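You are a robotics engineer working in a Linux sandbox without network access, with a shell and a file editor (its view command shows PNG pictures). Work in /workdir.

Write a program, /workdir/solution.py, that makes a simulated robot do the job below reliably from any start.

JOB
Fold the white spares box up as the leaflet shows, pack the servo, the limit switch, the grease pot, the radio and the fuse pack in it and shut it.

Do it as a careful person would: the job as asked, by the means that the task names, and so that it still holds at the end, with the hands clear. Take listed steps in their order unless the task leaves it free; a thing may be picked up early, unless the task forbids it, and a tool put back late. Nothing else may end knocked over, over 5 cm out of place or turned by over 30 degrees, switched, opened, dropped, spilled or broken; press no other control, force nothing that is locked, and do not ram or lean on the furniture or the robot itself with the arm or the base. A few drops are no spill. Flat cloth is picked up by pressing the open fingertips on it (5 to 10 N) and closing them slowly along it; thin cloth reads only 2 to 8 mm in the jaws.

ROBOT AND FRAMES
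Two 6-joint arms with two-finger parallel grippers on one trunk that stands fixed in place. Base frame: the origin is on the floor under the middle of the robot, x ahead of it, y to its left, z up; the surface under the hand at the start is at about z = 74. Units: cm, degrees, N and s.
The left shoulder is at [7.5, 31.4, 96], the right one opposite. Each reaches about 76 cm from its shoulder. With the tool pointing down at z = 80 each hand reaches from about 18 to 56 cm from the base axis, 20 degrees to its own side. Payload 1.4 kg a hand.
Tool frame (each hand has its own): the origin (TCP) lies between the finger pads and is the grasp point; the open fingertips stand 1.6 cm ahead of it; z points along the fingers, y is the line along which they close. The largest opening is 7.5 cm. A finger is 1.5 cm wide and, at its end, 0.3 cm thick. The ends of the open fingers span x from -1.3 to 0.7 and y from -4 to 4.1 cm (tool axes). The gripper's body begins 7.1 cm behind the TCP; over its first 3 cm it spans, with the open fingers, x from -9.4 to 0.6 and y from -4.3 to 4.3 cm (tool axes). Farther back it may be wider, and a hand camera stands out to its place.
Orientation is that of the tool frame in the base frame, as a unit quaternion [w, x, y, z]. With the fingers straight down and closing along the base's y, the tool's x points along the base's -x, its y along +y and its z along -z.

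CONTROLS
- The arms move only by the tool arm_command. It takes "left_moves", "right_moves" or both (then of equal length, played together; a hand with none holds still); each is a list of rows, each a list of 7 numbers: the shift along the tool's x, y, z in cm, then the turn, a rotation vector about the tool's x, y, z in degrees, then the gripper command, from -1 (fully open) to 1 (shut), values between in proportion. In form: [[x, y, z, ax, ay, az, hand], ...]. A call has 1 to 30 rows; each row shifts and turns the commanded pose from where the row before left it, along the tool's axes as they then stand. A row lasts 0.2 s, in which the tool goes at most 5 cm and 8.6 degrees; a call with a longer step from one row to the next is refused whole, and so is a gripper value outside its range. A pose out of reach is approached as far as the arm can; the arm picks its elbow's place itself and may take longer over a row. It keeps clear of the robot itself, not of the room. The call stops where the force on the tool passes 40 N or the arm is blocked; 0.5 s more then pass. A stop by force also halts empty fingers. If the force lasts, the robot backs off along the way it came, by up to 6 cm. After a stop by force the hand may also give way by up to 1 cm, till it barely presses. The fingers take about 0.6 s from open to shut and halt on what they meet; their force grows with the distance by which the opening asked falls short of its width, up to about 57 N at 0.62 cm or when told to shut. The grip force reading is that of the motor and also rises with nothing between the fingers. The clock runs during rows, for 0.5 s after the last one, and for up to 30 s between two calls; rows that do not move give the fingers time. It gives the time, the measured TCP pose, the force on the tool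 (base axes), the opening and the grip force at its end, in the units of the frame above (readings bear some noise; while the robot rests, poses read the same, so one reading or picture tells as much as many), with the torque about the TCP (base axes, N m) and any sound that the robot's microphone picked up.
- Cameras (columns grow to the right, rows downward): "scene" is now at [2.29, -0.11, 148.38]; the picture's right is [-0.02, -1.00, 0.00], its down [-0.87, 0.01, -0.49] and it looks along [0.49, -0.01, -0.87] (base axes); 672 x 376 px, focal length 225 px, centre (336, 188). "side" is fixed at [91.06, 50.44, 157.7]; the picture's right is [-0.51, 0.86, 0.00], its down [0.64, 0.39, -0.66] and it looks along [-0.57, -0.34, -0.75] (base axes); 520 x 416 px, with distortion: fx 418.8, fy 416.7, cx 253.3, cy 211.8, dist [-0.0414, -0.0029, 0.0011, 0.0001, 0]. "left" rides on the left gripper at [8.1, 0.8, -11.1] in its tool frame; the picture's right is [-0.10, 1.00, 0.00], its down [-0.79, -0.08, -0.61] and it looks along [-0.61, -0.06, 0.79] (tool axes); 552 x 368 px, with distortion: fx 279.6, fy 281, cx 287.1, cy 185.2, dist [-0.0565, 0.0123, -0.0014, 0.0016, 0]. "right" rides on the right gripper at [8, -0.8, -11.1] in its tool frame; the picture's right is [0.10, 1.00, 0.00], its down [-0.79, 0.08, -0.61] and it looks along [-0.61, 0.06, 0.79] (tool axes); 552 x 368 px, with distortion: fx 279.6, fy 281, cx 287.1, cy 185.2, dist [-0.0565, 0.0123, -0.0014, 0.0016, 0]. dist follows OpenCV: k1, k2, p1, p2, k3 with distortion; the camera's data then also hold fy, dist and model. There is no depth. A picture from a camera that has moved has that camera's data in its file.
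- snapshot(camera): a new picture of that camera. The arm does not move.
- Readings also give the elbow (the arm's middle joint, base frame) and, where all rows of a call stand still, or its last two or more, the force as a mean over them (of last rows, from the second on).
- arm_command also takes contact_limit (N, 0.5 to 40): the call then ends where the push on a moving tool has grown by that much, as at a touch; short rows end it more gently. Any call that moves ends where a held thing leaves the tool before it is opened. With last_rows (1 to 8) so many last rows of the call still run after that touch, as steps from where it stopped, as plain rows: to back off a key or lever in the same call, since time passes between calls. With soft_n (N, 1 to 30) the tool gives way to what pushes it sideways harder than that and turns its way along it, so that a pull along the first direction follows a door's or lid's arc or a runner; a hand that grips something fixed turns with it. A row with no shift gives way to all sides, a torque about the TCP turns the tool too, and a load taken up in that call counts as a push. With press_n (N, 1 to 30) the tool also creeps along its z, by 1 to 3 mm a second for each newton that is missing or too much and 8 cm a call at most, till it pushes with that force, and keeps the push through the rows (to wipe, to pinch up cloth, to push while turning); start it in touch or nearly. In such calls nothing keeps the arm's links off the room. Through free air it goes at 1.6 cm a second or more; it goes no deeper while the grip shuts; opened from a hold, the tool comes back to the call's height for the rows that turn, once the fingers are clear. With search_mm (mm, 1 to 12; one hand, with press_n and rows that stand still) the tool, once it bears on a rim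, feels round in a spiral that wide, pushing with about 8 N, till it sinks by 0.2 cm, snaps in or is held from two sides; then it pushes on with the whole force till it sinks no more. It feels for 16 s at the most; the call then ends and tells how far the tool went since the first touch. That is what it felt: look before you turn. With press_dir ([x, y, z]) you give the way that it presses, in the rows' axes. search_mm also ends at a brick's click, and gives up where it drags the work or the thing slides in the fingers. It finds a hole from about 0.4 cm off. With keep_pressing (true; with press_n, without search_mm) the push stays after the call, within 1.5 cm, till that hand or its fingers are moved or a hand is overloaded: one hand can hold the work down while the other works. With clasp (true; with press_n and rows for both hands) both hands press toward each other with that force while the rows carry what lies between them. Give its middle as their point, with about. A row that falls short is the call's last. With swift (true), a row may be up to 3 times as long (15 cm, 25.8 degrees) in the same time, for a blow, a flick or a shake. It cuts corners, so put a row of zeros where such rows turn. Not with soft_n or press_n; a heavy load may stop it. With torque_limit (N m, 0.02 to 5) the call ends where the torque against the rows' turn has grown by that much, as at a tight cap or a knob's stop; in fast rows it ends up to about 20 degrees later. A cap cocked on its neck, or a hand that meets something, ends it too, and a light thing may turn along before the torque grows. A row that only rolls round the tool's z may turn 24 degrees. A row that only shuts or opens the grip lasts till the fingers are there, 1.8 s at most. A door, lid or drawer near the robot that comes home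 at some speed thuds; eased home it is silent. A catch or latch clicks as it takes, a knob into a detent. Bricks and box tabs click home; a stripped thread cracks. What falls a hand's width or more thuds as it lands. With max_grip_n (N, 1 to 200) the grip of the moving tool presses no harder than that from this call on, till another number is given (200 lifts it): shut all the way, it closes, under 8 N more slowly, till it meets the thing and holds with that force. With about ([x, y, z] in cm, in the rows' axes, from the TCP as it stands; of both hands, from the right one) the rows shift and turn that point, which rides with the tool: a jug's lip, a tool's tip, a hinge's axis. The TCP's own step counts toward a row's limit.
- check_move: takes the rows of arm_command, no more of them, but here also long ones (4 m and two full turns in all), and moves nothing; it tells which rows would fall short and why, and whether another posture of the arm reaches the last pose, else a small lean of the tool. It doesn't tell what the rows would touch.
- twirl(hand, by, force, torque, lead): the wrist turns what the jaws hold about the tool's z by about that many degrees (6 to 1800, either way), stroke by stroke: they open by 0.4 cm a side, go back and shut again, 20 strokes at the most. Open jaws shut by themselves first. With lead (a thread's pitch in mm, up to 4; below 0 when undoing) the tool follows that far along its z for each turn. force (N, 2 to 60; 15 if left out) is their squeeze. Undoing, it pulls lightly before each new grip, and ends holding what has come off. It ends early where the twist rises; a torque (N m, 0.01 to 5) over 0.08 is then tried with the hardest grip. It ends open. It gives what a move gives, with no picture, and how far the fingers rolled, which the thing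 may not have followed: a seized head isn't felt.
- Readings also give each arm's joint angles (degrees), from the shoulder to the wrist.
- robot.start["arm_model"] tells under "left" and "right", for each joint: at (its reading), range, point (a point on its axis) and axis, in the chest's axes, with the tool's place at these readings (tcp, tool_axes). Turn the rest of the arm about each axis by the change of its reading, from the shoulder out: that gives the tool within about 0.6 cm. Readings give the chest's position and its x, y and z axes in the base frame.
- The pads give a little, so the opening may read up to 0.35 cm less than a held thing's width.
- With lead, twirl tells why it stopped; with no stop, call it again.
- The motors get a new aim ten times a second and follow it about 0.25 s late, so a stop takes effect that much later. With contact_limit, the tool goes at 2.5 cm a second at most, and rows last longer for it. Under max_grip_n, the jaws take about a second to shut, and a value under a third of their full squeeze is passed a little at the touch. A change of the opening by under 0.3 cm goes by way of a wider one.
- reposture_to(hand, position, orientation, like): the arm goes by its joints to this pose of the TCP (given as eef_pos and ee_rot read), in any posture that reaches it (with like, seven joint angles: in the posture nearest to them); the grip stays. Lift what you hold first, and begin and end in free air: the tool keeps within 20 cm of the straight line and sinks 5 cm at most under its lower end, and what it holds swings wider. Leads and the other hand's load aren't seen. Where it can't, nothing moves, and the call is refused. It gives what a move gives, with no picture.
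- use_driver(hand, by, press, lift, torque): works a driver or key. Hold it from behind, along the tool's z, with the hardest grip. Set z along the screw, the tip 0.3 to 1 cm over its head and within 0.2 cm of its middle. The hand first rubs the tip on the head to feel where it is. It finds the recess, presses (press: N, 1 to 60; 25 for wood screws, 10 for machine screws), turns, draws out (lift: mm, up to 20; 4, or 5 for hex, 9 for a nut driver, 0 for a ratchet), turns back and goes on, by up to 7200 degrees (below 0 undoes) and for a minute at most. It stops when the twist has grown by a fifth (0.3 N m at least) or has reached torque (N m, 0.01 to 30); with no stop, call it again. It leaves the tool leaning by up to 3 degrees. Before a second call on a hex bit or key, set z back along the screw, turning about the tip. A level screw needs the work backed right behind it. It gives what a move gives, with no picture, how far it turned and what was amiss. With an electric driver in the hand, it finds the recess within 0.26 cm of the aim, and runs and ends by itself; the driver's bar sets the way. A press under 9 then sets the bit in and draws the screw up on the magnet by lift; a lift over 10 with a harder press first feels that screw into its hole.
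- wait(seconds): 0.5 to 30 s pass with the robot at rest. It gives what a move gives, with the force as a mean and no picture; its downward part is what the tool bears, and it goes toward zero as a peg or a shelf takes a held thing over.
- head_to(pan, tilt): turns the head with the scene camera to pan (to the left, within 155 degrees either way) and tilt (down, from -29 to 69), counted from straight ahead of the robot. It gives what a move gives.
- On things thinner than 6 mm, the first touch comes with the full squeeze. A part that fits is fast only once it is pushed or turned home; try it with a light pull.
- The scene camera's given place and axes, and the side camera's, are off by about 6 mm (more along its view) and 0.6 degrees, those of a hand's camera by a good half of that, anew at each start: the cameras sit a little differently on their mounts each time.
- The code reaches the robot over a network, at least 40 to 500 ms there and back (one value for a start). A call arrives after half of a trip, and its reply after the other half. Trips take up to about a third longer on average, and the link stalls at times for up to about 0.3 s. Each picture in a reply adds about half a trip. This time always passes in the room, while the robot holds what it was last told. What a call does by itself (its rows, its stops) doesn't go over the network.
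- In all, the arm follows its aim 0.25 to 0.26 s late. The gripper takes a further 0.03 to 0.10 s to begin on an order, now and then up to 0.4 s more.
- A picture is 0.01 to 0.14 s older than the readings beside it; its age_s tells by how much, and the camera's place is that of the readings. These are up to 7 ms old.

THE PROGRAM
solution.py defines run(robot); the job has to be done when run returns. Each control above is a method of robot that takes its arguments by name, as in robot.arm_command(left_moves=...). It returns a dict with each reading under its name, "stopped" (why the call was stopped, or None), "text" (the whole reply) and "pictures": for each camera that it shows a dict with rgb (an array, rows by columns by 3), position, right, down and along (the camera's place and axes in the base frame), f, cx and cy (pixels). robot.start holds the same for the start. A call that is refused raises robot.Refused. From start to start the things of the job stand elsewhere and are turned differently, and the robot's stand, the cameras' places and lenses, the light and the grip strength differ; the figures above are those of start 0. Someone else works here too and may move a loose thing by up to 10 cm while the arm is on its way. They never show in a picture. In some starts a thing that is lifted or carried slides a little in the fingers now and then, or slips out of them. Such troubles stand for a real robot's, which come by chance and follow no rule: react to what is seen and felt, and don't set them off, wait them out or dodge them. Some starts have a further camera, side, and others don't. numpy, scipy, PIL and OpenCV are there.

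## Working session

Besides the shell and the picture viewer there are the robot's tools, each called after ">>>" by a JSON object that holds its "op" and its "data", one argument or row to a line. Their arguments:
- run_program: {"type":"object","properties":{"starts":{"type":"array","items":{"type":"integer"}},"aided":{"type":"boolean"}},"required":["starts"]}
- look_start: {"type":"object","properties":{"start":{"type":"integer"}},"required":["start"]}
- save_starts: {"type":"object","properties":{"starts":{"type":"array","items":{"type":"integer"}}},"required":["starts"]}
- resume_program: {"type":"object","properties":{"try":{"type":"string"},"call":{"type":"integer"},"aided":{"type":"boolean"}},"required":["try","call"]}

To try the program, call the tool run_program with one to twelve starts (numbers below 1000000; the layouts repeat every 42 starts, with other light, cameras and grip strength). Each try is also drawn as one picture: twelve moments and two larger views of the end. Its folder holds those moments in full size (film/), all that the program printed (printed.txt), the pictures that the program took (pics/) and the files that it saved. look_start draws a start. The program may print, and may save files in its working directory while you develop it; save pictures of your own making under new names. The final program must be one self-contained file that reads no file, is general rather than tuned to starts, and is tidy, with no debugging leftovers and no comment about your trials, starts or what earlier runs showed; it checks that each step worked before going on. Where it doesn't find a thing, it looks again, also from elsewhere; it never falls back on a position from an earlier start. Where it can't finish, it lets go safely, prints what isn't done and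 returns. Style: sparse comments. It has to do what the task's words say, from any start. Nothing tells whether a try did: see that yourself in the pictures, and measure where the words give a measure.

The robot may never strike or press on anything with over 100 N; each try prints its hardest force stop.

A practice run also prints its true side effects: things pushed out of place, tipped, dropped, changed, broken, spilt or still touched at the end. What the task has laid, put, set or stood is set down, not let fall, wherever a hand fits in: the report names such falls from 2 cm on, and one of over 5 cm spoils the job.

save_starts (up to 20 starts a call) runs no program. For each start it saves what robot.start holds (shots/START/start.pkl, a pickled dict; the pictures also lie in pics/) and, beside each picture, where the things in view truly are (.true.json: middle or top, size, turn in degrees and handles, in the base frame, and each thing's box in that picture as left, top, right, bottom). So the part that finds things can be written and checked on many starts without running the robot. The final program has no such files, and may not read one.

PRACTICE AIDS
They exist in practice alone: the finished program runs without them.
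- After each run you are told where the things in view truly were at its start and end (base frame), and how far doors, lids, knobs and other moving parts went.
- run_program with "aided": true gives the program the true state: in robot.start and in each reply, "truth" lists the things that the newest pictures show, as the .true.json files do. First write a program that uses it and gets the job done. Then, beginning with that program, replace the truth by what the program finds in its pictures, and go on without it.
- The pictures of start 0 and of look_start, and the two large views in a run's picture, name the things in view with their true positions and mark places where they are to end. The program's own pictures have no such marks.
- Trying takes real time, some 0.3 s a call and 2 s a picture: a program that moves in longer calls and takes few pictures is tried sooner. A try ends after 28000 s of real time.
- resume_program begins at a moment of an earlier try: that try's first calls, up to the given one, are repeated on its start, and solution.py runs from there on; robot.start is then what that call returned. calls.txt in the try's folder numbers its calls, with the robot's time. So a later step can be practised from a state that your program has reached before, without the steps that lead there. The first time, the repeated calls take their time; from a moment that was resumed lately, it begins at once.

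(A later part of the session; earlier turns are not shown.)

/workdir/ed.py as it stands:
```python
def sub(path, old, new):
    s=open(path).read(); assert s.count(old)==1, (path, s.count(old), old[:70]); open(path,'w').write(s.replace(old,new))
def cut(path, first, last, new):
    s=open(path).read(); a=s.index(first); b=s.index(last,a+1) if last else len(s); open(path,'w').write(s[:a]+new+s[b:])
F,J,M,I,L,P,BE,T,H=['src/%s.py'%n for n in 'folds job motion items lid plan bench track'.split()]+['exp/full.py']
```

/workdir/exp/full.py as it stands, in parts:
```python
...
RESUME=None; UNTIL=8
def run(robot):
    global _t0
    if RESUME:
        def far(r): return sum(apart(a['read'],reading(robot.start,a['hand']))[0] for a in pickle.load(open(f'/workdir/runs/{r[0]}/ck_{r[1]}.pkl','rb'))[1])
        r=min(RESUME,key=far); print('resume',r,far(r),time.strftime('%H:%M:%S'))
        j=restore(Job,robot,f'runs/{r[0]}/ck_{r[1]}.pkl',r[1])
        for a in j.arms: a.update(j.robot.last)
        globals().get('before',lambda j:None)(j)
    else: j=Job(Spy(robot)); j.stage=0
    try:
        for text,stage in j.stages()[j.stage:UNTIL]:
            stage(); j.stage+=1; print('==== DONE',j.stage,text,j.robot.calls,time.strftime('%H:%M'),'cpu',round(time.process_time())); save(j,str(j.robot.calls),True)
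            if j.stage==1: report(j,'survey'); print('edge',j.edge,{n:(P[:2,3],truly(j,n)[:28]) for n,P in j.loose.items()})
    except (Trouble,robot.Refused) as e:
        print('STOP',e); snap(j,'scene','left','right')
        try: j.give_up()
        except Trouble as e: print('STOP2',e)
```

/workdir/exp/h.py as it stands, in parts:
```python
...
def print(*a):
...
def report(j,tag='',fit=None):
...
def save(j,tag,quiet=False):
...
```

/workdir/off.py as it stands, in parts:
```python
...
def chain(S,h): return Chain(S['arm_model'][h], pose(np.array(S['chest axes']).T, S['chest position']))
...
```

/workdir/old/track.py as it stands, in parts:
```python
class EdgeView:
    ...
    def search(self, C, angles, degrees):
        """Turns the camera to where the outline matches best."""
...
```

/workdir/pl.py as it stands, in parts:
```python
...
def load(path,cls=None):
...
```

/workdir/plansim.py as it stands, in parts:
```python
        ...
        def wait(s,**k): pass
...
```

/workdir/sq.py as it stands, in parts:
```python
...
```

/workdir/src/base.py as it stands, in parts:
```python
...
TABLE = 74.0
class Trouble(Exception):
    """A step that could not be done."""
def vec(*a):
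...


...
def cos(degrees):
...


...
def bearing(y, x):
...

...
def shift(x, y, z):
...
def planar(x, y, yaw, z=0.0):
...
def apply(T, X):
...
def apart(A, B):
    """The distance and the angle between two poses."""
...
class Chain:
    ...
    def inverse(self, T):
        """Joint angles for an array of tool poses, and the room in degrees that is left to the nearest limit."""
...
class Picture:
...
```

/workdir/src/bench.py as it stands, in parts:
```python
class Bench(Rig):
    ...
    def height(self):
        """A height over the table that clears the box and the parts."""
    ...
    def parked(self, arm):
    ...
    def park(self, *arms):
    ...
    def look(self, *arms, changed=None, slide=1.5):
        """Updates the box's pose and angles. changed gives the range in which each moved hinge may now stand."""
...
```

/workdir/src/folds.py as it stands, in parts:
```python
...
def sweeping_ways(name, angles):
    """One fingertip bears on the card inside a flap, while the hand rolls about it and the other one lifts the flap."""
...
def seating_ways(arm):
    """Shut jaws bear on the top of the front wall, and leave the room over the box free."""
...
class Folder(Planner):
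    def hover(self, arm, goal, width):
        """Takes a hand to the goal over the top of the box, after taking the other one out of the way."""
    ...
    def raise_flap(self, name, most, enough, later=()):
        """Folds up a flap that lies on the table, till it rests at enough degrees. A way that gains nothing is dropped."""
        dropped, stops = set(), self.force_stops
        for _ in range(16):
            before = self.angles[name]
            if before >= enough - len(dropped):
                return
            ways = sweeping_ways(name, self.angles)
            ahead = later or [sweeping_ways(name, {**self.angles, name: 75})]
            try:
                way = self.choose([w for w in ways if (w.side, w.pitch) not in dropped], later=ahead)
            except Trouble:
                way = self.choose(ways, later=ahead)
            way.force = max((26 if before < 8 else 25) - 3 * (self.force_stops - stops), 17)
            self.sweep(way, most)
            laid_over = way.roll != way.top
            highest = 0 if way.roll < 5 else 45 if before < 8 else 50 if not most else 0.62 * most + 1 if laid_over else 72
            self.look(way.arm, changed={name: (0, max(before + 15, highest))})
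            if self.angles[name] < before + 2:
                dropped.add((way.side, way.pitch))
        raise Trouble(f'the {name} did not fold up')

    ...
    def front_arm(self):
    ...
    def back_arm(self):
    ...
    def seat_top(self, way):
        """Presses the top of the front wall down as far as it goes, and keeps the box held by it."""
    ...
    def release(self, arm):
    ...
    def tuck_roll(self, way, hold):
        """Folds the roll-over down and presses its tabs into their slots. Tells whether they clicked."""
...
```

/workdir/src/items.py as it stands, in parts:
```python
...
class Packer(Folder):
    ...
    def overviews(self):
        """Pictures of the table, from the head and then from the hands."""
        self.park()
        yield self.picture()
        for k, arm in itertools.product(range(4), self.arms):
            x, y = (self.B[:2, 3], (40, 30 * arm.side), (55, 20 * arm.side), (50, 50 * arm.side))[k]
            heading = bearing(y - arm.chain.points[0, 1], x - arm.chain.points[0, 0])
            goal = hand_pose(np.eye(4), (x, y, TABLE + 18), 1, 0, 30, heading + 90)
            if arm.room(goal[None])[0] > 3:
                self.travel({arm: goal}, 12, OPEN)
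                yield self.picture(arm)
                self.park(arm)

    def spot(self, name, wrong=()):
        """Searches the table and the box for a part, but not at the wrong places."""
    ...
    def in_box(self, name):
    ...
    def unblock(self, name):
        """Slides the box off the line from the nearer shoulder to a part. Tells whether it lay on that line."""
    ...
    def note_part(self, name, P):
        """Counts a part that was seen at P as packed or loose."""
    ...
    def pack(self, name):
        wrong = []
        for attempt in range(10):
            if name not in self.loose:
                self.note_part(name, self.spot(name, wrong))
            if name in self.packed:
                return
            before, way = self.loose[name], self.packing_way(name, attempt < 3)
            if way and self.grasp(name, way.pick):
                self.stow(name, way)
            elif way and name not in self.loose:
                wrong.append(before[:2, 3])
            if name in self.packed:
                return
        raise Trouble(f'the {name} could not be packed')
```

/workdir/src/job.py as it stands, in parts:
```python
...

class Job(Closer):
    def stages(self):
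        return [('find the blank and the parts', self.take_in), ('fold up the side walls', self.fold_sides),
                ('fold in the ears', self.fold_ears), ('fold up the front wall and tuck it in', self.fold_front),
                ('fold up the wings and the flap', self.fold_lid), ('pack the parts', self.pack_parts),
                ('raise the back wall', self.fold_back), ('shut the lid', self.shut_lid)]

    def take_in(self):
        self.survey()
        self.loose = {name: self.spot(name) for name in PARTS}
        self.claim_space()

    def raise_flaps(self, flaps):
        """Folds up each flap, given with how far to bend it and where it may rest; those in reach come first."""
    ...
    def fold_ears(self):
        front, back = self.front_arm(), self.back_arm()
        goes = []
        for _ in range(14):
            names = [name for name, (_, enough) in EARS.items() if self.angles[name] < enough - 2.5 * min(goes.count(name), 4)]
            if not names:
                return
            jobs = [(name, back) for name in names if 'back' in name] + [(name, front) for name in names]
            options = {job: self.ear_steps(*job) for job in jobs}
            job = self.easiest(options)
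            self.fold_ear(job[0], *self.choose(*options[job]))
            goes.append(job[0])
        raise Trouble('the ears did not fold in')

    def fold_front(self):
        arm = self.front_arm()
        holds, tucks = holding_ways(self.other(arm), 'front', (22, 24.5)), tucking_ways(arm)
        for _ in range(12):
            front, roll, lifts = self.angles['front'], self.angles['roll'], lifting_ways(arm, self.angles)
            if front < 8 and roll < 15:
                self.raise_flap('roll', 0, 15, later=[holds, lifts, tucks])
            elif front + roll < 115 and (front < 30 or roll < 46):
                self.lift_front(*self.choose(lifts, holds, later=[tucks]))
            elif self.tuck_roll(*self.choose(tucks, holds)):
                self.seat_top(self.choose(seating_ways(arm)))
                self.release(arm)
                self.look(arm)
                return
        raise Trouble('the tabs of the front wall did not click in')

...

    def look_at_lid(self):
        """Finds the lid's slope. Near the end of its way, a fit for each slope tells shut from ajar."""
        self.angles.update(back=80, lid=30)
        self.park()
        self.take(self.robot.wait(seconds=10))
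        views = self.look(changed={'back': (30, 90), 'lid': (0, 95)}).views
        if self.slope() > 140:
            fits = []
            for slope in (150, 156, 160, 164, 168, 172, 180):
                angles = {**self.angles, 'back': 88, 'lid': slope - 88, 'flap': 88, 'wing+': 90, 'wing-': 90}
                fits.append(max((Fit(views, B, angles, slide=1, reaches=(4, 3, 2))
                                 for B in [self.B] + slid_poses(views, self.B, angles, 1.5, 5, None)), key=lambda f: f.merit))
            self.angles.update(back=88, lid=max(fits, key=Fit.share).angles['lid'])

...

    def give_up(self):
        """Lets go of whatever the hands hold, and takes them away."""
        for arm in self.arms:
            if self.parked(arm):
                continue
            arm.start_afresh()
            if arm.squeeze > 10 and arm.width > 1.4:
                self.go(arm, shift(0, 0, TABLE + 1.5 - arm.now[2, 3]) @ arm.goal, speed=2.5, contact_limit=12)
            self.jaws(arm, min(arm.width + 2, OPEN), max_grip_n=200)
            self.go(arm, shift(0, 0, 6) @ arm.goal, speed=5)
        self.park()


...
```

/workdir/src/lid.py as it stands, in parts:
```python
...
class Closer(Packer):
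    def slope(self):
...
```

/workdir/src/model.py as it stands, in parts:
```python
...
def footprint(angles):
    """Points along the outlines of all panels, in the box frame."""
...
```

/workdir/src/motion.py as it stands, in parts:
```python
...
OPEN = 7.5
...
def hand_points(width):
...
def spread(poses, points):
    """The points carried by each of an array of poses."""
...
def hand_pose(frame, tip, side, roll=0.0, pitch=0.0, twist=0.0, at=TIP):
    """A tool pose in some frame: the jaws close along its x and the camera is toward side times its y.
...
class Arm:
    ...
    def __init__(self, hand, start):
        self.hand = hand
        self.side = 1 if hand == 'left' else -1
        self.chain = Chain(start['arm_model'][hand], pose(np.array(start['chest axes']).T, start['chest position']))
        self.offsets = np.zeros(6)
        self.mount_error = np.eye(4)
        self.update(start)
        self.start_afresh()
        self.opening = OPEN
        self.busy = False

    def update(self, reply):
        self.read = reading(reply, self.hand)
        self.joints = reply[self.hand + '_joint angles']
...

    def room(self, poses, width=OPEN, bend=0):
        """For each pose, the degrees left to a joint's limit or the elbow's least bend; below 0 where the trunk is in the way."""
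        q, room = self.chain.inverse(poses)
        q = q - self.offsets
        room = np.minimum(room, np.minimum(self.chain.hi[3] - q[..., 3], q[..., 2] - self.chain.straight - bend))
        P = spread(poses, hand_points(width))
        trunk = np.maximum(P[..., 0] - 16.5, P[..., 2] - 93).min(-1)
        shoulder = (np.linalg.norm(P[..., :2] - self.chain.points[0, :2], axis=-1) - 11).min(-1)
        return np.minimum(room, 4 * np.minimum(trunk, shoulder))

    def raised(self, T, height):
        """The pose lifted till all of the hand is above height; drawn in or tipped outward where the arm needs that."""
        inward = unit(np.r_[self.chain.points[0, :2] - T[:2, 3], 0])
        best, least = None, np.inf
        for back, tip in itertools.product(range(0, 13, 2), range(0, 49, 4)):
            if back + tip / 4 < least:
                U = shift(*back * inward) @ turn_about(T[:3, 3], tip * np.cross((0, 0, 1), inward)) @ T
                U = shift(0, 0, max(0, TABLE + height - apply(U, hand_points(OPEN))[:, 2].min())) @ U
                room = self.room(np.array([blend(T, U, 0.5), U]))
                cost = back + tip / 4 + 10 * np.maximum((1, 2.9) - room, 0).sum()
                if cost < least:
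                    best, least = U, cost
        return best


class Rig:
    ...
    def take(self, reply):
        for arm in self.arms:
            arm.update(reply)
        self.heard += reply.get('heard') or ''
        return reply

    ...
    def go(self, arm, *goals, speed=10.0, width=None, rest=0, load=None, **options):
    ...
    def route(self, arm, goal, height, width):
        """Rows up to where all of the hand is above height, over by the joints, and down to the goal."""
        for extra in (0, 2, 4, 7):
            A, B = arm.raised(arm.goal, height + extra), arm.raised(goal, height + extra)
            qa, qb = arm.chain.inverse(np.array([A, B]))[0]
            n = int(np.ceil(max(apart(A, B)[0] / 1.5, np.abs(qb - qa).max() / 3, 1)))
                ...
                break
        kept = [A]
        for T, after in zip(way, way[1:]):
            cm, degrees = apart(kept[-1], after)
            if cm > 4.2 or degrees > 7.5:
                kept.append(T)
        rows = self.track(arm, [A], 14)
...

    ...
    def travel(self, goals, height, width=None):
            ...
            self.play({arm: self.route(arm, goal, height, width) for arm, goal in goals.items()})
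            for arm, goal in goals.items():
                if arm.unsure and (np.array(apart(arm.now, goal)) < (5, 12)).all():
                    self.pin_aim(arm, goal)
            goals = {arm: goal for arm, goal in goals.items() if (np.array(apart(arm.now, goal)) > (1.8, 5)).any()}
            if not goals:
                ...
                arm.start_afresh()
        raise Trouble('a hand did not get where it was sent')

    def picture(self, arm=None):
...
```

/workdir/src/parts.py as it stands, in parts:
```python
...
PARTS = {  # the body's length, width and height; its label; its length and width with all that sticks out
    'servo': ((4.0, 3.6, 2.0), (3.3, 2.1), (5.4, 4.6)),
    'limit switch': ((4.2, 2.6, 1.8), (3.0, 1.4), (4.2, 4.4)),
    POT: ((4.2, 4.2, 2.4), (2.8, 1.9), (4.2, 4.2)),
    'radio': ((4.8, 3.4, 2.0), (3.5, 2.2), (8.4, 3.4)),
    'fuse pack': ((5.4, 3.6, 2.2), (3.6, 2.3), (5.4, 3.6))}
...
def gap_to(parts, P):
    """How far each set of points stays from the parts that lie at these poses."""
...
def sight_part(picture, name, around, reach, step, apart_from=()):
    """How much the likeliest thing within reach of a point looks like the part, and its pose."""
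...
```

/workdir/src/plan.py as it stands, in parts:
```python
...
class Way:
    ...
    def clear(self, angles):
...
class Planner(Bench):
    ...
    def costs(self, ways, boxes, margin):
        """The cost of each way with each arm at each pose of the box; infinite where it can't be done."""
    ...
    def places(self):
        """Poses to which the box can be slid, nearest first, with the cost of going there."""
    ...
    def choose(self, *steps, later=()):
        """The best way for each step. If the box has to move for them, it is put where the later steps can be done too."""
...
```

```bash
cd /workdir && cat pl.py && ls runs/080_start95/ck_* | sort -t_ -k3 -n | tail -40 | tr '\n' ' ' && grep -n "DONE" runs/080_start95/log.txt; python3 -c "
import json
for f in ('714_left','697_left'): print(open('runs/081_start1038/pics/'+f+'.json').read())"; grep -h "!!" runs/080_*/log.txt runs/07[5-9]_*/log.txt | sed -E 's/[0-9]+(\.[0-9]+)?/N/g' | cut -c1-170 | sort | uniq -c | sort -rn | head -20
```

```text
import sys,os
os.chdir('/tmp')
for f in 'base model track scene motion calib bench parts plan folds items lid job'.split():
    if os.path.exists(f'/workdir/src/{f}.py'): exec(compile(open(f'/workdir/src/{f}.py').read(),f,'exec'))
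import pickle,time
np.set_printoptions(precision=2, suppress=True, linewidth=200)
def load(path,cls=None):
    cls=cls or Folder
    d,arms,T=pickle.load(open('/workdir/'+path,'rb')); j=cls.__new__(cls); j.__dict__.update(d); j.arms=[]
    for a in arms: x=Arm.__new__(Arm); x.load=np.zeros(2); x.unsure=True; x.__dict__.update(a); x.chain=Chain.__new__(Chain); x.chain.__dict__.update(a['chain']); j.arms.append(x)
    j.T=T
    def slide(goal): print('slide',j.B[:2,3],yaw_of(j.B),'->',goal[:2,3],yaw_of(goal)); j.B=goal
    j.slide_box=slide
    return j
runs/080_start95/ck_586.pkl runs/080_start95/ck_602.pkl runs/080_start95/ck_622.pkl runs/080_start95/ck_643.pkl runs/080_start95/ck_661.pkl runs/080_start95/ck_679.pkl runs/080_start95/ck_693.pkl runs/080_start95/ck_710.pkl runs/080_start95/ck_731.pkl runs/080_start95/ck_756.pkl runs/080_start95/ck_774.pkl runs/080_start95/ck_791.pkl runs/080_start95/ck_812.pkl runs/080_start95/ck_833.pkl runs/080_start95/ck_850.pkl runs/080_start95/ck_863.pkl runs/080_start95/ck_873.pkl runs/080_start95/ck_886.pkl runs/080_start95/ck_897.pkl runs/080_start95/ck_907.pkl runs/080_start95/ck_919.pkl runs/080_start95/ck_929.pkl runs/080_start95/ck_939.pkl runs/080_start95/ck_950.pkl runs/080_start95/ck_960.pkl runs/080_start95/ck_972.pkl runs/080_start95/ck_984.pkl runs/080_start95/ck_996.pkl runs/080_start95/ck_1008.pkl runs/080_start95/ck_1021.pkl runs/080_start95/ck_1034.pkl runs/080_start95/ck_1047.pkl runs/080_start95/ck_1060.pkl runs/080_start95/ck_1072.pkl runs/080_start95/ck_1081.pkl runs/080_start95/ck_1093.pkl runs/080_start95/ck_1094.pkl runs/080_start95/ck_1121.pkl runs/080_start95/ck_1151.pkl runs/080_start95/ck_1184.pkl 1:==== DONE 1 find the blank and the parts 45 00:17 cpu 12
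22:==== DONE 2 fold up the side walls 213 00:24 cpu 21
35:==== DONE 3 fold in the ears 320 00:29 cpu 42
67:==== DONE 4 fold up the front wall and tuck it in 602 00:41 cpu 66
92:==== DONE 5 fold up the wings and the flap 833 00:49 cpu 81
183:==== DONE 6 pack the parts 1094 00:58 cpu 150
190:==== DONE 7 raise the back wall 1151 01:01 cpu 154
194:==== DONE 8 shut the lid 1184 01:03 cpu 157
{"position": [25.07, 19.01, 93.6], "right": [-0.9903, 0.1298, 0.0508], "down": [0.134, 0.7873, 0.6017], "along": [0.0381, 0.6027, -0.7971], "f": 279.6, "cx": 287.1, "cy": 185.2, "fy": 281.0, "dist": [-0.0565, 0.0123, -0.0014, 0.0016, 0], "model": "radial", "age_s": 0.02}
{"position": [39.06, 20.86, 94.49], "right": [-0.985, 0.1348, -0.1077], "down": [0.078, 0.9047, 0.4189], "along": [0.1539, 0.4042, -0.9016], "f": 279.6, "cx": 287.1, "cy": 185.2, "fy": 281.0, "dist": [-0.0565, 0.0123, -0.0014, 0.0016, 0], "model": "radial", "age_s": 0.041}
    177    !! N stopped in row N (right hand): the held thing left the tool; the commanded pose is now the measured one []
     68    !! N None left hand out of reach, approached as far as the arm can: row N (row N: joint N at its end (N is at the shoulder); short by N cm and N degrees)
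     57    !! N stopped in row N (left hand): the force on the tool passed its limit at N N (the readings are from after the  []
     28    !! N stopped in row N (left hand): the held thing left the tool; the commanded pose is now the measured one []
     17    !! N None right hand out of reach, approached as far as the arm can: row N (row N: joint N at its end (N is at the shoulder); short by N cm and N degrees)
     11    !! N None left hand out of reach, approached as far as the arm can: row N (row N: the arm can't take that pose from this posture; short by N cm and N degrees)
      8    !! N stopped in row N (right hand): the force on the tool passed its limit at N N (the readings are from after the []
      7    !! N None right hand out of reach, approached as far as the arm can: row N (row N: the arm can't take that pose from this posture; short by N cm and N degrees)
      3    !! N stopped in row N (left hand): the arm was blocked; the commanded pose is now the measured one []
      1    !! N stopped in row N (right hand): the force on the tool passed its limit at N N (the readings are from after th []
      1    !! N stopped in row N (left hand): the force on the tool passed its limit at N N (the readings are from after the  left hand out of reach, approached as far as the arm
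```

```bash
cd /workdir && grep -h -B3 -A2 "can't take that pose\|was blocked" runs/080_*/log.txt runs/07[5-9]_*/log.txt | cut -c1-230 | head -50; cat > /tmp/r1.py <<'E'
exec(open('/workdir/pl.py').read())
j=load('runs/080_start95/ck_602.pkl',Job)
j.loose={}; j.edge=21
j.B=planar(33.5,3.9,-5,TABLE); j.angles.update({'wing+':94})
ways=[w for w in sweeping_ways('wing-',j.angles) if w.clear(j.angles)]
tab=j.costs(ways,j.B[None],3)[0]
arm=j.arms[0]
good=sorted([(tab[i,0],i) for i in range(len(ways)) if np.isfinite(tab[i,0])])
for c,i in good: w=ways[i]; print(round(c,1),w.side,w.pitch,w.H[:2,3],(j.B@w.poses[1])[:3,3],arm.room(j.B@w.poses))
w0=ways[good[0][1]]
for c,i in good[1:]:
    w=ways[i]
    if (w.side,w.pitch)==(w0.side,w0.pitch): continue
    arm.goal=shift(0,0,5)@j.B@w0.poses[1]; arm.opening=6
    rows=j.route(arm,shift(0,0,1.6)@j.B@w.poses[1],j.height(),6)
    P=np.array([r[0] for r in rows]); print(w.side,w.pitch,len(rows),arm.room(P).round(0)); print(arm.chain.inverse(P[[0,-1]])[0]); break
E
python3 /tmp/r1.py
```

```text
   !! 57 None left hand out of reach, approached as far as the arm can: row 21 (row 21: joint 4 at its end (1 is at the shoulder); short by 0.4 cm and 2.0 degrees)
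REFUSED it found no way there; nothing moved
   !! 58 None left hand out of reach, approached as far as the arm can: row 1 (row 1: joint 4 at its end (1 is at the shoulder); short by 0.3 cm and 1.0 degrees)
   !! 59 None left hand out of reach, approached as far as the arm can: row 1 (row 1: the arm can't take that pose from this posture; short by 1.1 cm and 0.0 degrees)
   !! 60 stopped in row 2 (left hand): the arm was blocked; the commanded pose is now the measured one []
   !! 63 None left hand out of reach, approached as far as the arm can: row 2 (row 2: the arm can't take that pose from this posture; short by 0.5 cm and 1.0 degrees)
   !! 66 stopped in row 5 (left hand): the arm was blocked; the commanded pose is now the measured one []
[71 221r] look left wing+ B=(38.5,-15.2,-1.4) true(38.8,-14.6,0)  share 0.80
RESULT D wing+ 55 0
--
[45 157r] survey B=(50.3,3.6,1.0) true(50.6,4.2,2) 
[55 190r] look left  B=(48.8,1.2,1.5) true(49.1,1.9,2)  share 0.88
   !! 59 None left hand out of reach, approached as far as the arm can: row 1 (row 1: the arm can't take that pose from this posture; short by 0.4 cm and 0.0 degrees)
[72 237r] look left wing+ B=(49.0,1.3,1.8) true(49.2,1.9,2) wing+=0/3 share 0.91
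RESULT D wing+ 55 3
--
RESULT C wing+ 45 9
[75 232r] look left  B=(47.1,18.4,-177.0) true(47.4,18.9,-176) wing+=9/9? share 0.93
[86 250r] look left  B=(44.0,18.3,-174.8) true(44.3,18.7,-174) wing+=10/9? share 0.91
   !! 88 None right hand out of reach, approached as far as the arm can: row 22 (row 22: the arm can't take that pose from this posture; short by 0.5 cm and 1.0 degrees)
REFUSED it found no way there; nothing moved
   !! 89 None right hand out of reach, approached as far as the arm can: row 2 (row 2: the arm can't take that pose from this posture; short by 0.6 cm and 1.0 degrees)
   !! 91 None right hand out of reach, approached as far as the arm can: row 1 (row 1: the arm can't take that pose from this posture; short by 0.4 cm and 0.0 degrees)
   !! 92 None right hand out of reach, approached as far as the arm can: row 1 (row 1: the arm can't take that pose from this posture; short by 0.4 cm and 0.0 degrees)
[103 293r] look right wing- B=(43.8,18.5,-175.2) true(44.2,18.7,-175) wing+=10/9 wing-=-2/0 share 0.96
RESULT D wing- 86 0
--
RESULT C wing- 77 20
[116 344r] look left flap B=(41.7,7.8,-21.2) true(43.1,6.5,-23) flap=20/21 wing+=-1/3 wing-=22/20 share 0.82
RESULT D flap 97 21
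   !! 117 None left hand out of reach, approached as far as the arm can: row 17 (row 17: the arm can't take that pose from this posture; short by 0.4 cm and 1.0 degrees)
REFUSED it found no way there; nothing moved
   !! 119 stopped in row 5 (left hand): the force on the tool passed its limit at 40 N (the readings are from after the  []
REFUSED it found no way there; nothing moved
   !! 121 stopped in row 6 (left hand): the force on the tool passed its limit at 40 N (the readings are from after the  left hand out of reach, approached as far as the arm can: row 6 (row 6: the arm can't take that pose from thi
REFUSED it found no way there; nothing moved
   !! 122 stopped in row 1 (left hand): the force on the tool passed its limit at 48 N (the readings are from after the  []
   !! 128 stopped in row 5 (left hand): the force on the tool passed its limit at 72 N (the readings are from after the  []
   !! 129 stopped in row 3 (left hand): the arm was blocked; the commanded pose is now the measured one []
   !! 130 None left hand out of reach, approached as far as the arm can: row 5 (row 5: the arm can't take that pose from this posture; short by 0.8 cm and 0.0 degrees)
[135 394r] look left side+ B=(41.9,7.6,-21.4) true(43.3,6.1,-23) flap=20/21? side+=3/-0? wing+=-1/4? wing-=22/20 share 0.73
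RESULT E side+ 116 0
--
[45 144r] survey B=(45.5,11.0,-13.2) true(45.6,11.8,-12) 
   !! 47 None left hand out of reach, approached as far as the arm can: row 3 (row 3: the arm can't take that pose from this posture; short by 0.4 cm and 1.0 degrees)
REFUSED it found no way there; nothing moved
   !! 48 None left hand out of reach, approached as far as the arm can: row 2 (row 2: the arm can't take that pose from this posture; short by 0.8 cm and 1.0 degrees)
   !! 49 None left hand out of reach, approached as far as the arm can: row 1 (row 1: the arm can't take that pose from this posture; short by 0.7 cm and 0.0 degrees)
   !! 50 None left hand out of reach, approached as far as the arm can: row 1 (row 1: the arm can't take that pose from this posture; short by 0.5 cm and 0.0 degrees)
   !! 55 None left hand out of reach, approached as far as the arm can: row 2 (row 2: the arm can't take that pose from this posture; short by 0.4 cm and 1.0 degrees)
0.0 1 0 [-8.2 26.2] [26.74 30.99 75.8 ] [17.47 17.47 25.73 29.15]
0.0 -1 0 [-8.2 26.2] [26.7  30.59 75.8 ] [16.52 16.52 25.39 29.64]
0.0 1 0 [-8.2 24.2] [26.56 29.   75.8 ] [16.85 16.85 25.02 29.4 ]
0.0 -1 0 [-8.2 24.2] [26.53 28.6  75.8 ] [15.82 15.82 24.89 29.52]
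0.0 1 0 [-8.2 22.2] [26.39 27.01 75.8 ] [17.27 17.27 24.98 29.57]
0.0 -1 0 [-8.2 22.2] [26.35 26.61 75.8 ] [15.13 15.13 25.21 29.31]
2.4 1 -12 [-8.2 26.2] [26.76 31.3  75.73] [18.58 18.58 25.87 27.69]
2.4 1 12 [-8.2 26.2] [26.71 30.67 75.81] [16.91 16.91 25.33 29.48]
2.4 -1 -12 [-8.2 26.2] [26.67 30.28 75.73] [16.04 16.04 24.2  30.4 ]
2.4 -1 12 [-8.2 26.2] [26.73 30.91 75.81] [17.1  17.1  23.91 24.98]
2.4 1 -12 [-8.2 24.2] [26.59 29.31 75.73] [17.2  17.2  24.91 28.8 ]
2.4 1 12 [-8.2 24.2] [26.53 28.68 75.81] [17.05 17.05 25.05 28.85]
2.4 -1 -12 [-8.2 24.2] [26.5  28.29 75.73] [15.35 15.35 23.5  29.42]
2.4 -1 12 [-8.2 24.2] [26.55 28.92 75.81] [16.4  16.4  24.99 28.21]
2.4 1 -12 [-8.2 22.2] [26.41 27.32 75.73] [16.86 16.86 24.88 29.82]
2.4 1 12 [-8.2 22.2] [26.36 26.69 75.81] [17.51 17.51 25.08 26.89]
2.4 -1 -12 [-8.2 22.2] [26.32 26.3  75.73] [14.65 14.65 22.81 28.36]
2.4 -1 12 [-8.2 22.2] [26.38 26.93 75.81] [15.7  15.7  25.05 29.12]
4.8 1 24 [-8.2 26.2] [26.68 30.36 75.75] [16.89 16.89 24.89 26.97]
4.8 1 24 [-8.2 24.2] [26.51 28.37 75.75] [17.69 17.69 21.99 23.57]
4.8 -1 24 [-8.2 24.2] [26.58 29.23 75.75] [16.63 16.63 19.31 21.6 ]
4.8 1 24 [-8.2 22.2] [26.33 26.37 75.75] [14.27 14.27 17.52 20.28]
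4.8 -1 24 [-8.2 22.2] [26.41 27.24 75.75] [16.38 16.38 23.85 24.94]
5.1 -1 24 [-8.2 26.2] [26.76 31.23 75.75] [10.9  10.9  14.95 18.4 ]
-1 0 31 [ 17.  16.  14.   8.   3.  -1.  -3.  -9. -13. -17. -18. -18. -16. -19. -19. -17. -13.  -9.  -3.  -1.  -1.   3.   9.  12.  14.  16.  17.  17.  17.  17.  17.]
[[-14.27   0.13 142.22  37.65  90.    70.73]
 [ 10.56   9.12 149.64  21.25  90.   -84.45]]
```

```bash
cd /workdir && tail -16 runs/081_start1017/calls.txt | tr '\n' ';'; python3 sq.py 081_start1017 805 1000 all 230,140,470,290
```

```text
895 1880.1 s arm_command;896 1883.0 s arm_command;897 1883.4 s snapshot;898 1887.1 s arm_command;899 1891.2 s arm_command;900 1891.5 s snapshot;901 1896.2 s arm_command;902 1900.1 s arm_command;903 1900.5 s snapshot;904 1905.2 s arm_command;905 1908.3 s arm_command;906 1908.7 s snapshot;907 1912.6 s arm_command;908 1915.7 s arm_command;909 1916.0 s snapshot;910 1920.0 s arm_command;['807_left', '808_scene', '823_left', '824_scene', '840_left', '841_scene', '859_left', '860_scene', '881_left', '882_scene', '900_left', '901_scene', '919_left', '920_scene', '924_right', '926_scene', '928_left', '931_right', '934_left', '937_right', '940_left', '943_right', '946_left', '949_right']
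```

View /workdir/v/a.png

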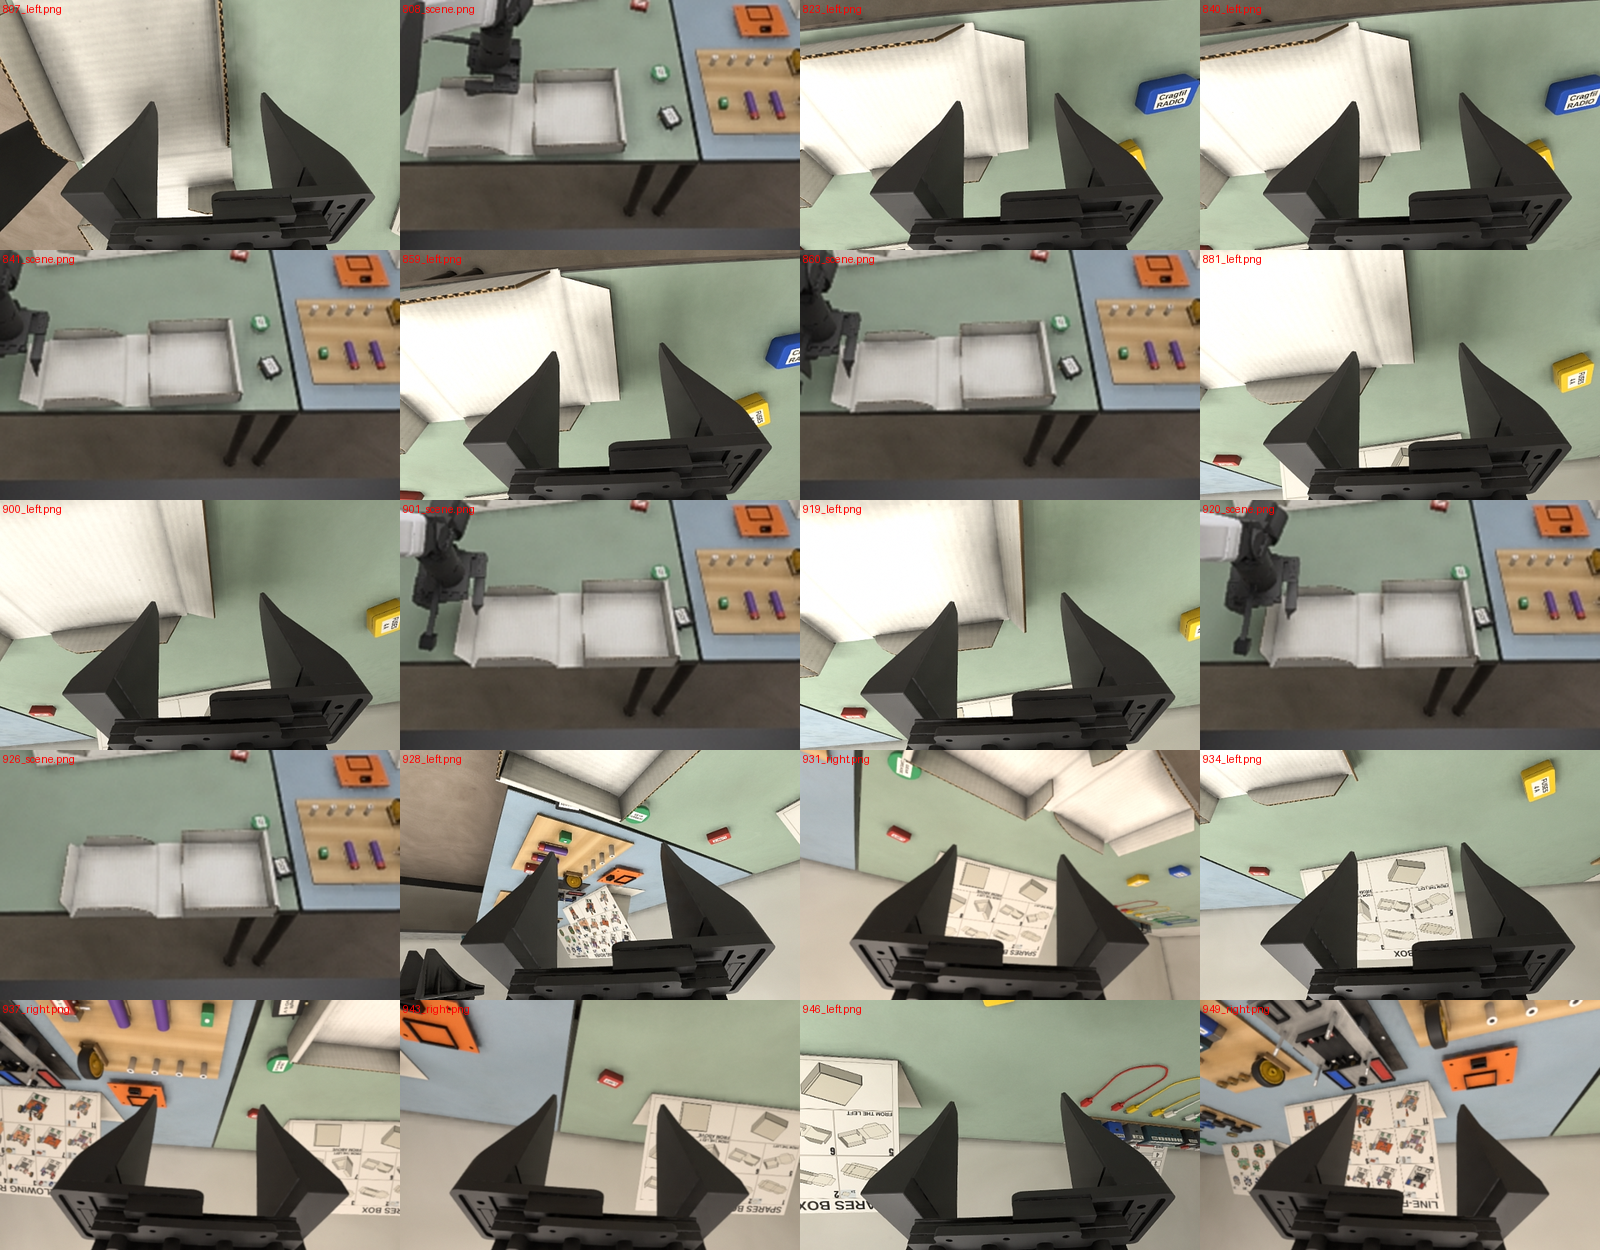

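```bash
cd /workdir && python3 - <<'E'
from PIL import Image
d='runs/081_start1018/pics/'
W=Image.new('RGB',(552*3,368))
for i,f in enumerate(('571_left','590_left','704_left')): W.paste(Image.open(d+f+'.png'),(552*i,0))
W.save('v/a.png')
E
for d in runs/080_*; do echo $d $(grep -E "look (left|right) wing" $d/log.txt | sed -E 's/.* (wing[+-]) B=(.*)/\1 \2/' | awk '{n=$1; for(i=2;i<=NF;i++) if(index($i,n"=")==1) printf "%s ", $i}'); done; for d in runs/080_*; do  awk '/DONE 5/{f=1} f&&/look/{print; n++} n>=2{exit}' $d/log.txt | grep -oE "wing[+-]=[0-9/?]+" | tr '\n' ' '; echo; done
```

```text
runs/080_start100
runs/080_start102 wing+=19/16 wing+=24/20 wing+=29/27 wing+=36/30 wing+=43/41 wing+=72/73 wing+=92/93? wing-=23/24 wing-=22/23 wing-=30/27 wing-=45/42 wing-=75/74 wing-=92/92
runs/080_start107 wing+=18/15 wing+=24/22 wing+=37/34 wing+=76/76 wing+=93/93? wing-=9/10 wing-=18/18 wing-=18/19 wing-=24/23 wing-=29/26 wing-=38/35 wing-=69/69 wing-=90/90
runs/080_start112 wing+=23/17 wing+=39/37 wing+=75/75 wing+=94/94? wing-=7/5 wing-=7/7 wing-=13/11 wing-=33/30 wing-=47/44 wing-=73/73 wing-=91/91
runs/080_start117 wing+=28/24 wing+=77/76 wing+=95/95 wing-=16/14 wing-=30/29 wing-=43/41 wing-=80/81 wing-=95/96
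runs/080_start120 wing+=26/21 wing+=49/43? wing+=92/92 wing-=6/8 wing-=7/8 wing-=13/11 wing-=35/31 wing-=54/53 wing-=80/79 wing-=94/94
runs/080_start86 wing+=23/16 wing+=28/22 wing+=41/39 wing+=80/81? wing+=100/94 wing-=17/14 wing-=31/28 wing-=31/28 wing-=54/52 wing-=86/92? wing-=96/96
runs/080_start89 wing-=13/10 wing-=24/25 wing-=22/24 wing-=41/36 wing-=73/74 wing-=93/94 wing+=8/12 wing+=27/30 wing+=34/36 wing+=77/78 wing+=94/93
runs/080_start92 wing+=12/8 wing+=33/30 wing+=77/76 wing+=94/94 wing-=8/3 wing-=8/8 wing-=15/11 wing-=27/23 wing-=41/38 wing-=68/68 wing-=88/88 wing-=93/94
runs/080_start93 wing+=26/20 wing+=29/25 wing+=30/27 wing+=22/29 wing+=41/40 wing+=78/78 wing+=91/91 wing-=24/23 wing-=27/26 wing-=26/23 wing-=24/24 wing-=36/34 wing-=68/68 wing-=92/92
runs/080_start95 wing-=21/14 wing-=35/36 wing-=72/71 wing-=92/92 wing+=17/20 wing+=35/39 wing+=81/81 wing+=94/95
runs/080_start97 wing+=22/16? wing+=37/35 wing+=78/78 wing+=95/95 wing-=26/22 wing-=39/37 wing-=76/75 wing-=94/94

wing+=93/92? wing-=91/92? 
wing+=93/92? wing-=89/90? wing+=93/92? wing-=89/90? 
wing+=95/94? wing-=90/91? wing+=94/94? wing-=90/91? 
wing+=94/94? wing-=95/96? wing+=94/94? wing-=95/96? 
wing+=92/92? wing-=93/94? wing+=91/92? wing-=93/94? 
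wing+=95/94? wing-=94/96? wing+=95/94? wing-=94/96? 
wing+=95/93? wing-=91/94? wing+=95/93? wing-=91/94? 
wing+=94/93? wing-=92/94? wing+=94/93? wing-=92/94? 
wing+=91/90? wing-=90/92? wing+=91/90? wing-=90/92? 
wing+=94/95? wing-=89/92? wing+=95/95? wing-=89/92? 
wing+=97/94? wing-=93/94? wing+=97/94? wing-=92/94? 
```

View /workdir/v/a.png

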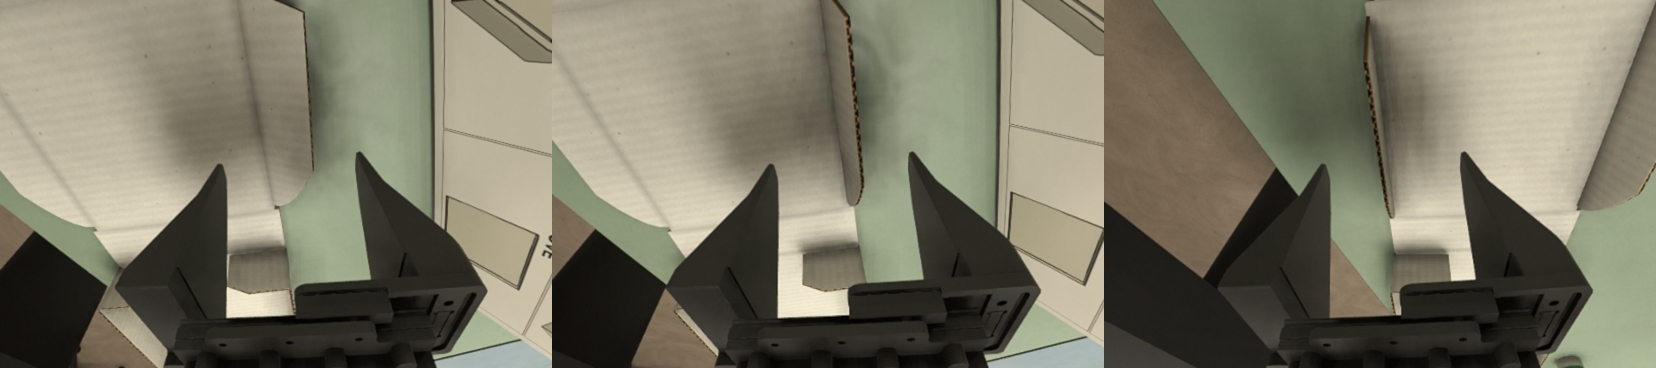

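```bash
cd /workdir && python3 - <<'E'
from ed import *
# routes keep off the robot; missed goals are avoided
sub(M,"""        self.busy = False

    def update""","""        self.busy = False
        self.missed = []

    def update""")
cut(M,"    def room(self, poses","    def raised(",'''    def body_gap(self, poses, width=OPEN):
        """For each pose, how far the hand stays from the trunk and from its own shoulder."""
        P = spread(poses, hand_points(width))
        trunk = np.maximum(P[..., 0] - 16.5, P[..., 2] - 93).min(-1)
        return np.minimum(trunk, (np.linalg.norm(P[..., :2] - self.chain.points[0, :2], axis=-1) - 11).min(-1))

    def room(self, poses, width=OPEN, bend=0):
        """For each pose, the degrees left to a joint's limit or the elbow's least bend; below 0 where the hand can't go."""
        q, room = self.chain.inverse(poses)
        q = q - self.offsets
        room = np.minimum(room, np.minimum(self.chain.hi[3] - q[..., 3], q[..., 2] - self.chain.straight - bend))
        for T in self.missed:
            alike = (poses[..., :3, :3] * T[:3, :3]).sum((-1, -2)) > 1 + 2 * cos(20)
            room = np.where(alike & (np.linalg.norm(poses[..., :2, 3] - T[:2, 3], axis=-1) < 3), np.minimum(room, -1), room)
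        return np.minimum(room, 4 * self.body_gap(poses, width))

''')
sub(M,"""                break
        kept = [A]
""","""                break
        bow = np.interp(np.arange(1, n + 1) / n, (0, 0.25, 0.75, 1), (0, 1, 1, 0))
        for out in range(0, min(n // 3, 12) + 1, 2):
            bowed = np.array([shift(out * share, 0, 0) @ T for share, T in zip(bow, way)])
            if arm.body_gap(bowed).min() > min(0.5, *arm.body_gap(np.array([A, B])) - 0.3):
                break
        kept, way = [A], bowed
""")
sub(M,'''over by the joints, and down to the goal."""''','''over by the joints and round the trunk, and down to the goal."""''')
sub(M,"""        raise Trouble('a hand did not get where it was sent')
""","""        for arm, goal in goals.items():
            arm.missed.append(goal)
        raise Trouble('a hand did not get where it was sent')
""")
# wings
sub(F,"""            if self.angles[name] < before + 2:
""","""            if before < 58:
                self.angles[name] = min(self.angles[name], 80)  # to stay upright, it has to be laid over from a steep start
            if self.angles[name] < before + 2:
""")
# overviews
sub(I,"""            goal = hand_pose(np.eye(4), (x, y, TABLE + 18), 1, 0, 30, heading + 90)
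""","""            goal = hand_pose(planar(x, y, heading, TABLE), (-10, 0, 18), 1, 0, 12, 90)
""")
sub(I,"""            elif way and name not in self.loose:
                wrong.append(before[:2, 3])
""","""            elif way and name not in self.loose:
                self.loose[name] = before
                by_a_wall = not self.in_box(name) and gap_to({name: before}, apply(self.B, footprint(self.angles))) < 4
                if not (by_a_wall and self.unblock(name)):
                    wrong.append(self.loose.pop(name)[:2, 3])
""")
# job
sub(J,"""            if front < 8 and roll < 15:
""","""            if self.tucked:
                self.seat_top(self.choose(seating_ways(arm)))
                self.release(arm)
                self.look(arm)
                return
            if front < 8 and roll < 15:
""")
cut(J,"            elif self.tuck_roll(","        raise Trouble('the tabs","""            else:
                self.tucked = self.tuck_roll(*self.choose(tucks, holds))
""")
sub(J,"for _ in range(12):\n            front, roll","for _ in range(13):\n            front, roll")
sub(J,"""class Job(Closer):
""","""class Job(Closer):
    tucked = False

""")
sub(J,"""        front, back = self.front_arm(), self.back_arm()
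        for _ in range(5):
""","""        front, back = self.front_arm(), self.back_arm()
        if self.slope() < 8:
            self.raise_flaps({name: (167, 86) for name in ('wing+', 'wing-') if self.angles[name] < 84})
        for _ in range(5):
""")
cut(J,"    def look_at_lid(self):","            fits = []",'''    def parts_in_sight(self):
        picture = self.picture()
        return sum(sight_part(picture, name, (self.B @ P)[:3, 3], 4, 0.3)[0] > 0.45 for name, P in self.packed.items())

    def look_at_lid(self):
        """Finds the lid's slope. Near the end of its way, a fit for each slope tells shut from ajar."""
        self.angles.update(back=80, lid=30)
        self.park()
        self.take(self.robot.wait(seconds=10))
        covered = self.parts_in_sight() < 2
        views = self.look(changed={'back': (30, 90), 'lid': (0, 95 if covered else 55)}).views
        if covered and self.slope() > 140:
''')
sub(J,"    def give_up(self):","    def withdraw(self):")
sub(J,"""        for arm in self.arms:
            if self.parked(arm):
""","""        for arm in self.arms:
            arm.busy = False
            if self.parked(arm):
""")
s=open(J).read(); s=s[:s.index("\n\ndef run(robot):")]+'''
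    def regain(self):
        """After a setback, finds the box and the loose parts anew."""
        self.withdraw()
        if self.bounds is not None:
            self.look(slide=3)
            for name in PARTS:
                if name not in self.packed:
                    self.note_part(name, self.spot(name))


def run(robot):
    job = Job(robot)
    stages, setbacks = job.stages(), []
    while len(setbacks) < 4:
        try:
            if setbacks:
                job.regain()
            while stages:
                stages[0][1]()
                del stages[0]
            print('The box is folded, packed and shut.')
            return
        except (Trouble, robot.Refused) as trouble:
            setbacks.append(trouble)
            print(f'Setback: {trouble}.')
    print('Not done:', '; '.join(text for text, _ in stages))
    try:
        job.withdraw()
    except (Trouble, robot.Refused):
        print('The hands could not be taken to their resting places.')
'''
open(J,'w').write(s)
E
sed -i 's/x.load=np.zeros(2); x.unsure=True;/x.load=np.zeros(2); x.unsure=True; x.missed=[];/' pl.py exp/h.py; grep -n "give_up" exp/full.py plansim.py; python3 /tmp/r1.py | tail -4
cat > /tmp/r2.py <<'E'
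exec(open('/workdir/pl.py').read())
import glob,json,re
from PIL import Image
def pic(f):
    d=json.load(open(f[:-4]+'.json')); d['rgb']=np.array(Image.open(f).convert('RGB')); return Picture(d)
# aided runs: the packed parts as the head sees them, before and after shutting
for d in sorted(glob.glob('/workdir/runs/080_*')):
    log=open(d+'/log.txt').read()
    if 'DONE 8' not in log: continue
    n7,n8=(re.search(r'DONE %d \D*(\d+)'%k,log).group(1) for k in (7,8))
    fs=sorted(glob.glob(d+'/pics/*_scene.png'),key=lambda f:int(f.split('/')[-1].split('_')[0]))
    j=load(d[9:]+f'/ck_{n7}.pkl',Job); out=[]
    for f in fs[-2:]:
        p=pic(f); p.T=p.given@j.scene_error
        out.append(np.array([sight_part(p,name,(j.B@P)[:3,3],4,0.3)[0] for name,P in j.packed.items()]))
    print(d[-8:],*out)
p=pic('/workdir/runs/081_start1018/pics/952_scene.png')
print([round(sight_part(p,n,vec(*xy,74.3),4,0.3)[0],2) for n,xy in zip(PARTS,((32.7,-12.2),(41.3,-15.4),(38.4,-10.3),(43.8,-7.1),(33.9,-4.2)))])
for k,arm in itertools.product(range(4), j.arms):
    x, y = (j.B[:2, 3], (40, 30 * arm.side), (55, 20 * arm.side), (50, 50 * arm.side))[k]
    heading = bearing(y - arm.chain.points[0, 1], x - arm.chain.points[0, 0])
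    goal = hand_pose(planar(x, y, heading, TABLE), (-10, 0, 18), 1, 0, 12, 90); print(k,arm.hand,arm.room(goal[None]),goal[:3,3])
E
python3 /tmp/r2.py
```

```text
exp/full.py:74:        try: j.give_up()
5.1 -1 24 [-8.2 26.2] [26.76 31.23 75.75] [10.9  10.9  14.95 18.4 ]
-1 0 31 [17. 19. 21. 19. 17. 16. 16. 14. 10.  7.  6.  6.  7.  5.  5.  6.  9. 11. 14. 18. 20. 21. 23. 23. 21. 20. 17. 17. 17. 17. 17.]
[[-14.27   0.13 142.22  37.65  90.    70.73]
 [ 10.56   9.12 149.64  21.25  90.   -84.45]]
start107 [0.9  1.39 1.3  1.47 1.28] [ 0.24  0.   -0.   -0.    0.  ]
start112 [0.69 1.05 0.85 1.18 1.07] [-0.  0. -0. -0.  0.]
start120 [1.   1.31 1.26 1.4  1.12] [ 0.14  0.04 -0.    0.    0.01]
_start86 [1.08 1.41 1.3  1.39 1.17] [ 0.38  0.    0.   -0.    0.  ]
_start89 [0.97 1.35 1.36 1.42 1.28] [ 0.36  0.01 -0.   -0.   -0.  ]
_start92 [1.02 1.24 1.31 1.34 1.23] [ 0.25  0.    0.   -0.    0.  ]
_start95 [0.92 1.29 1.17 1.29 0.96] [ 0.32 -0.   -0.    0.   -0.  ]
_start97 [1.17 1.36 1.31 1.38 1.28] [0.17 0.01 0.   0.   0.  ]
[0.77, 1.33, 1.23, 1.32, 1.18]
0 left [27.1] [28.51  2.62 93.53]
0 right [20.13] [ 27.25 -11.79  93.53]
1 left [4.09] [29.88 30.   93.53]
1 right [3.99] [ 29.88 -30.    93.53]
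2 left [27.3] [45.08 22.02 93.53]
2 right [27.34] [ 45.08 -22.02  93.53]
3 left [29.03] [40.79 45.81 93.53]
3 right [29.06] [ 40.79 -45.81  93.53]
```

```bash
cd /workdir && python3 - <<'E'
from ed import *
sub(I,"(40, 30 * arm.side), (55, 20","(43, 30 * arm.side), (55, 20")
E
sed -i 's/j.give_up()/j.withdraw()/' exp/full.py
cat > exp/t1.py <<'E'

def run(robot):
    j=Job(Spy(robot)); j.take_in(); report(j,'survey')
    for arm,x,y in ((j.arms[0],26,29),(j.arms[1],25,-24),(j.arms[0],25,12)):
        for side in (1,-1,1):
            g=hand_pose(planar(x,y,0,TABLE),(0,0,4),side)
            if arm.room(g[None])[0]<3: print('skip',x,y,side); continue
            n=j.robot.calls
            try: j.hover(arm,g,6.0); print('hover',arm.hand,x,y,side,j.robot.calls-n)
            except Trouble as e: print('TROUBLE',e)
    j.arms[0].missed.append(g); print('missed room',j.arms[0].room(np.array([g,shift(5,0,0)@g])))
    j.regain(); print('regained',{n:P[:2,3] for n,P in j.loose.items()})
    for k,p in enumerate(j.overviews()):
        s=''
        for n,P in j.loose.items():
            m,Q=sight_part(p,n,j.B[:3,3],60,0.3); s+=f' {n[:5]} {m:.2f}/{apart(P,Q)[0]:.0f}'
        print(k,s)
E
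./b2 exp/t1.py
```

```text
(no output)
```

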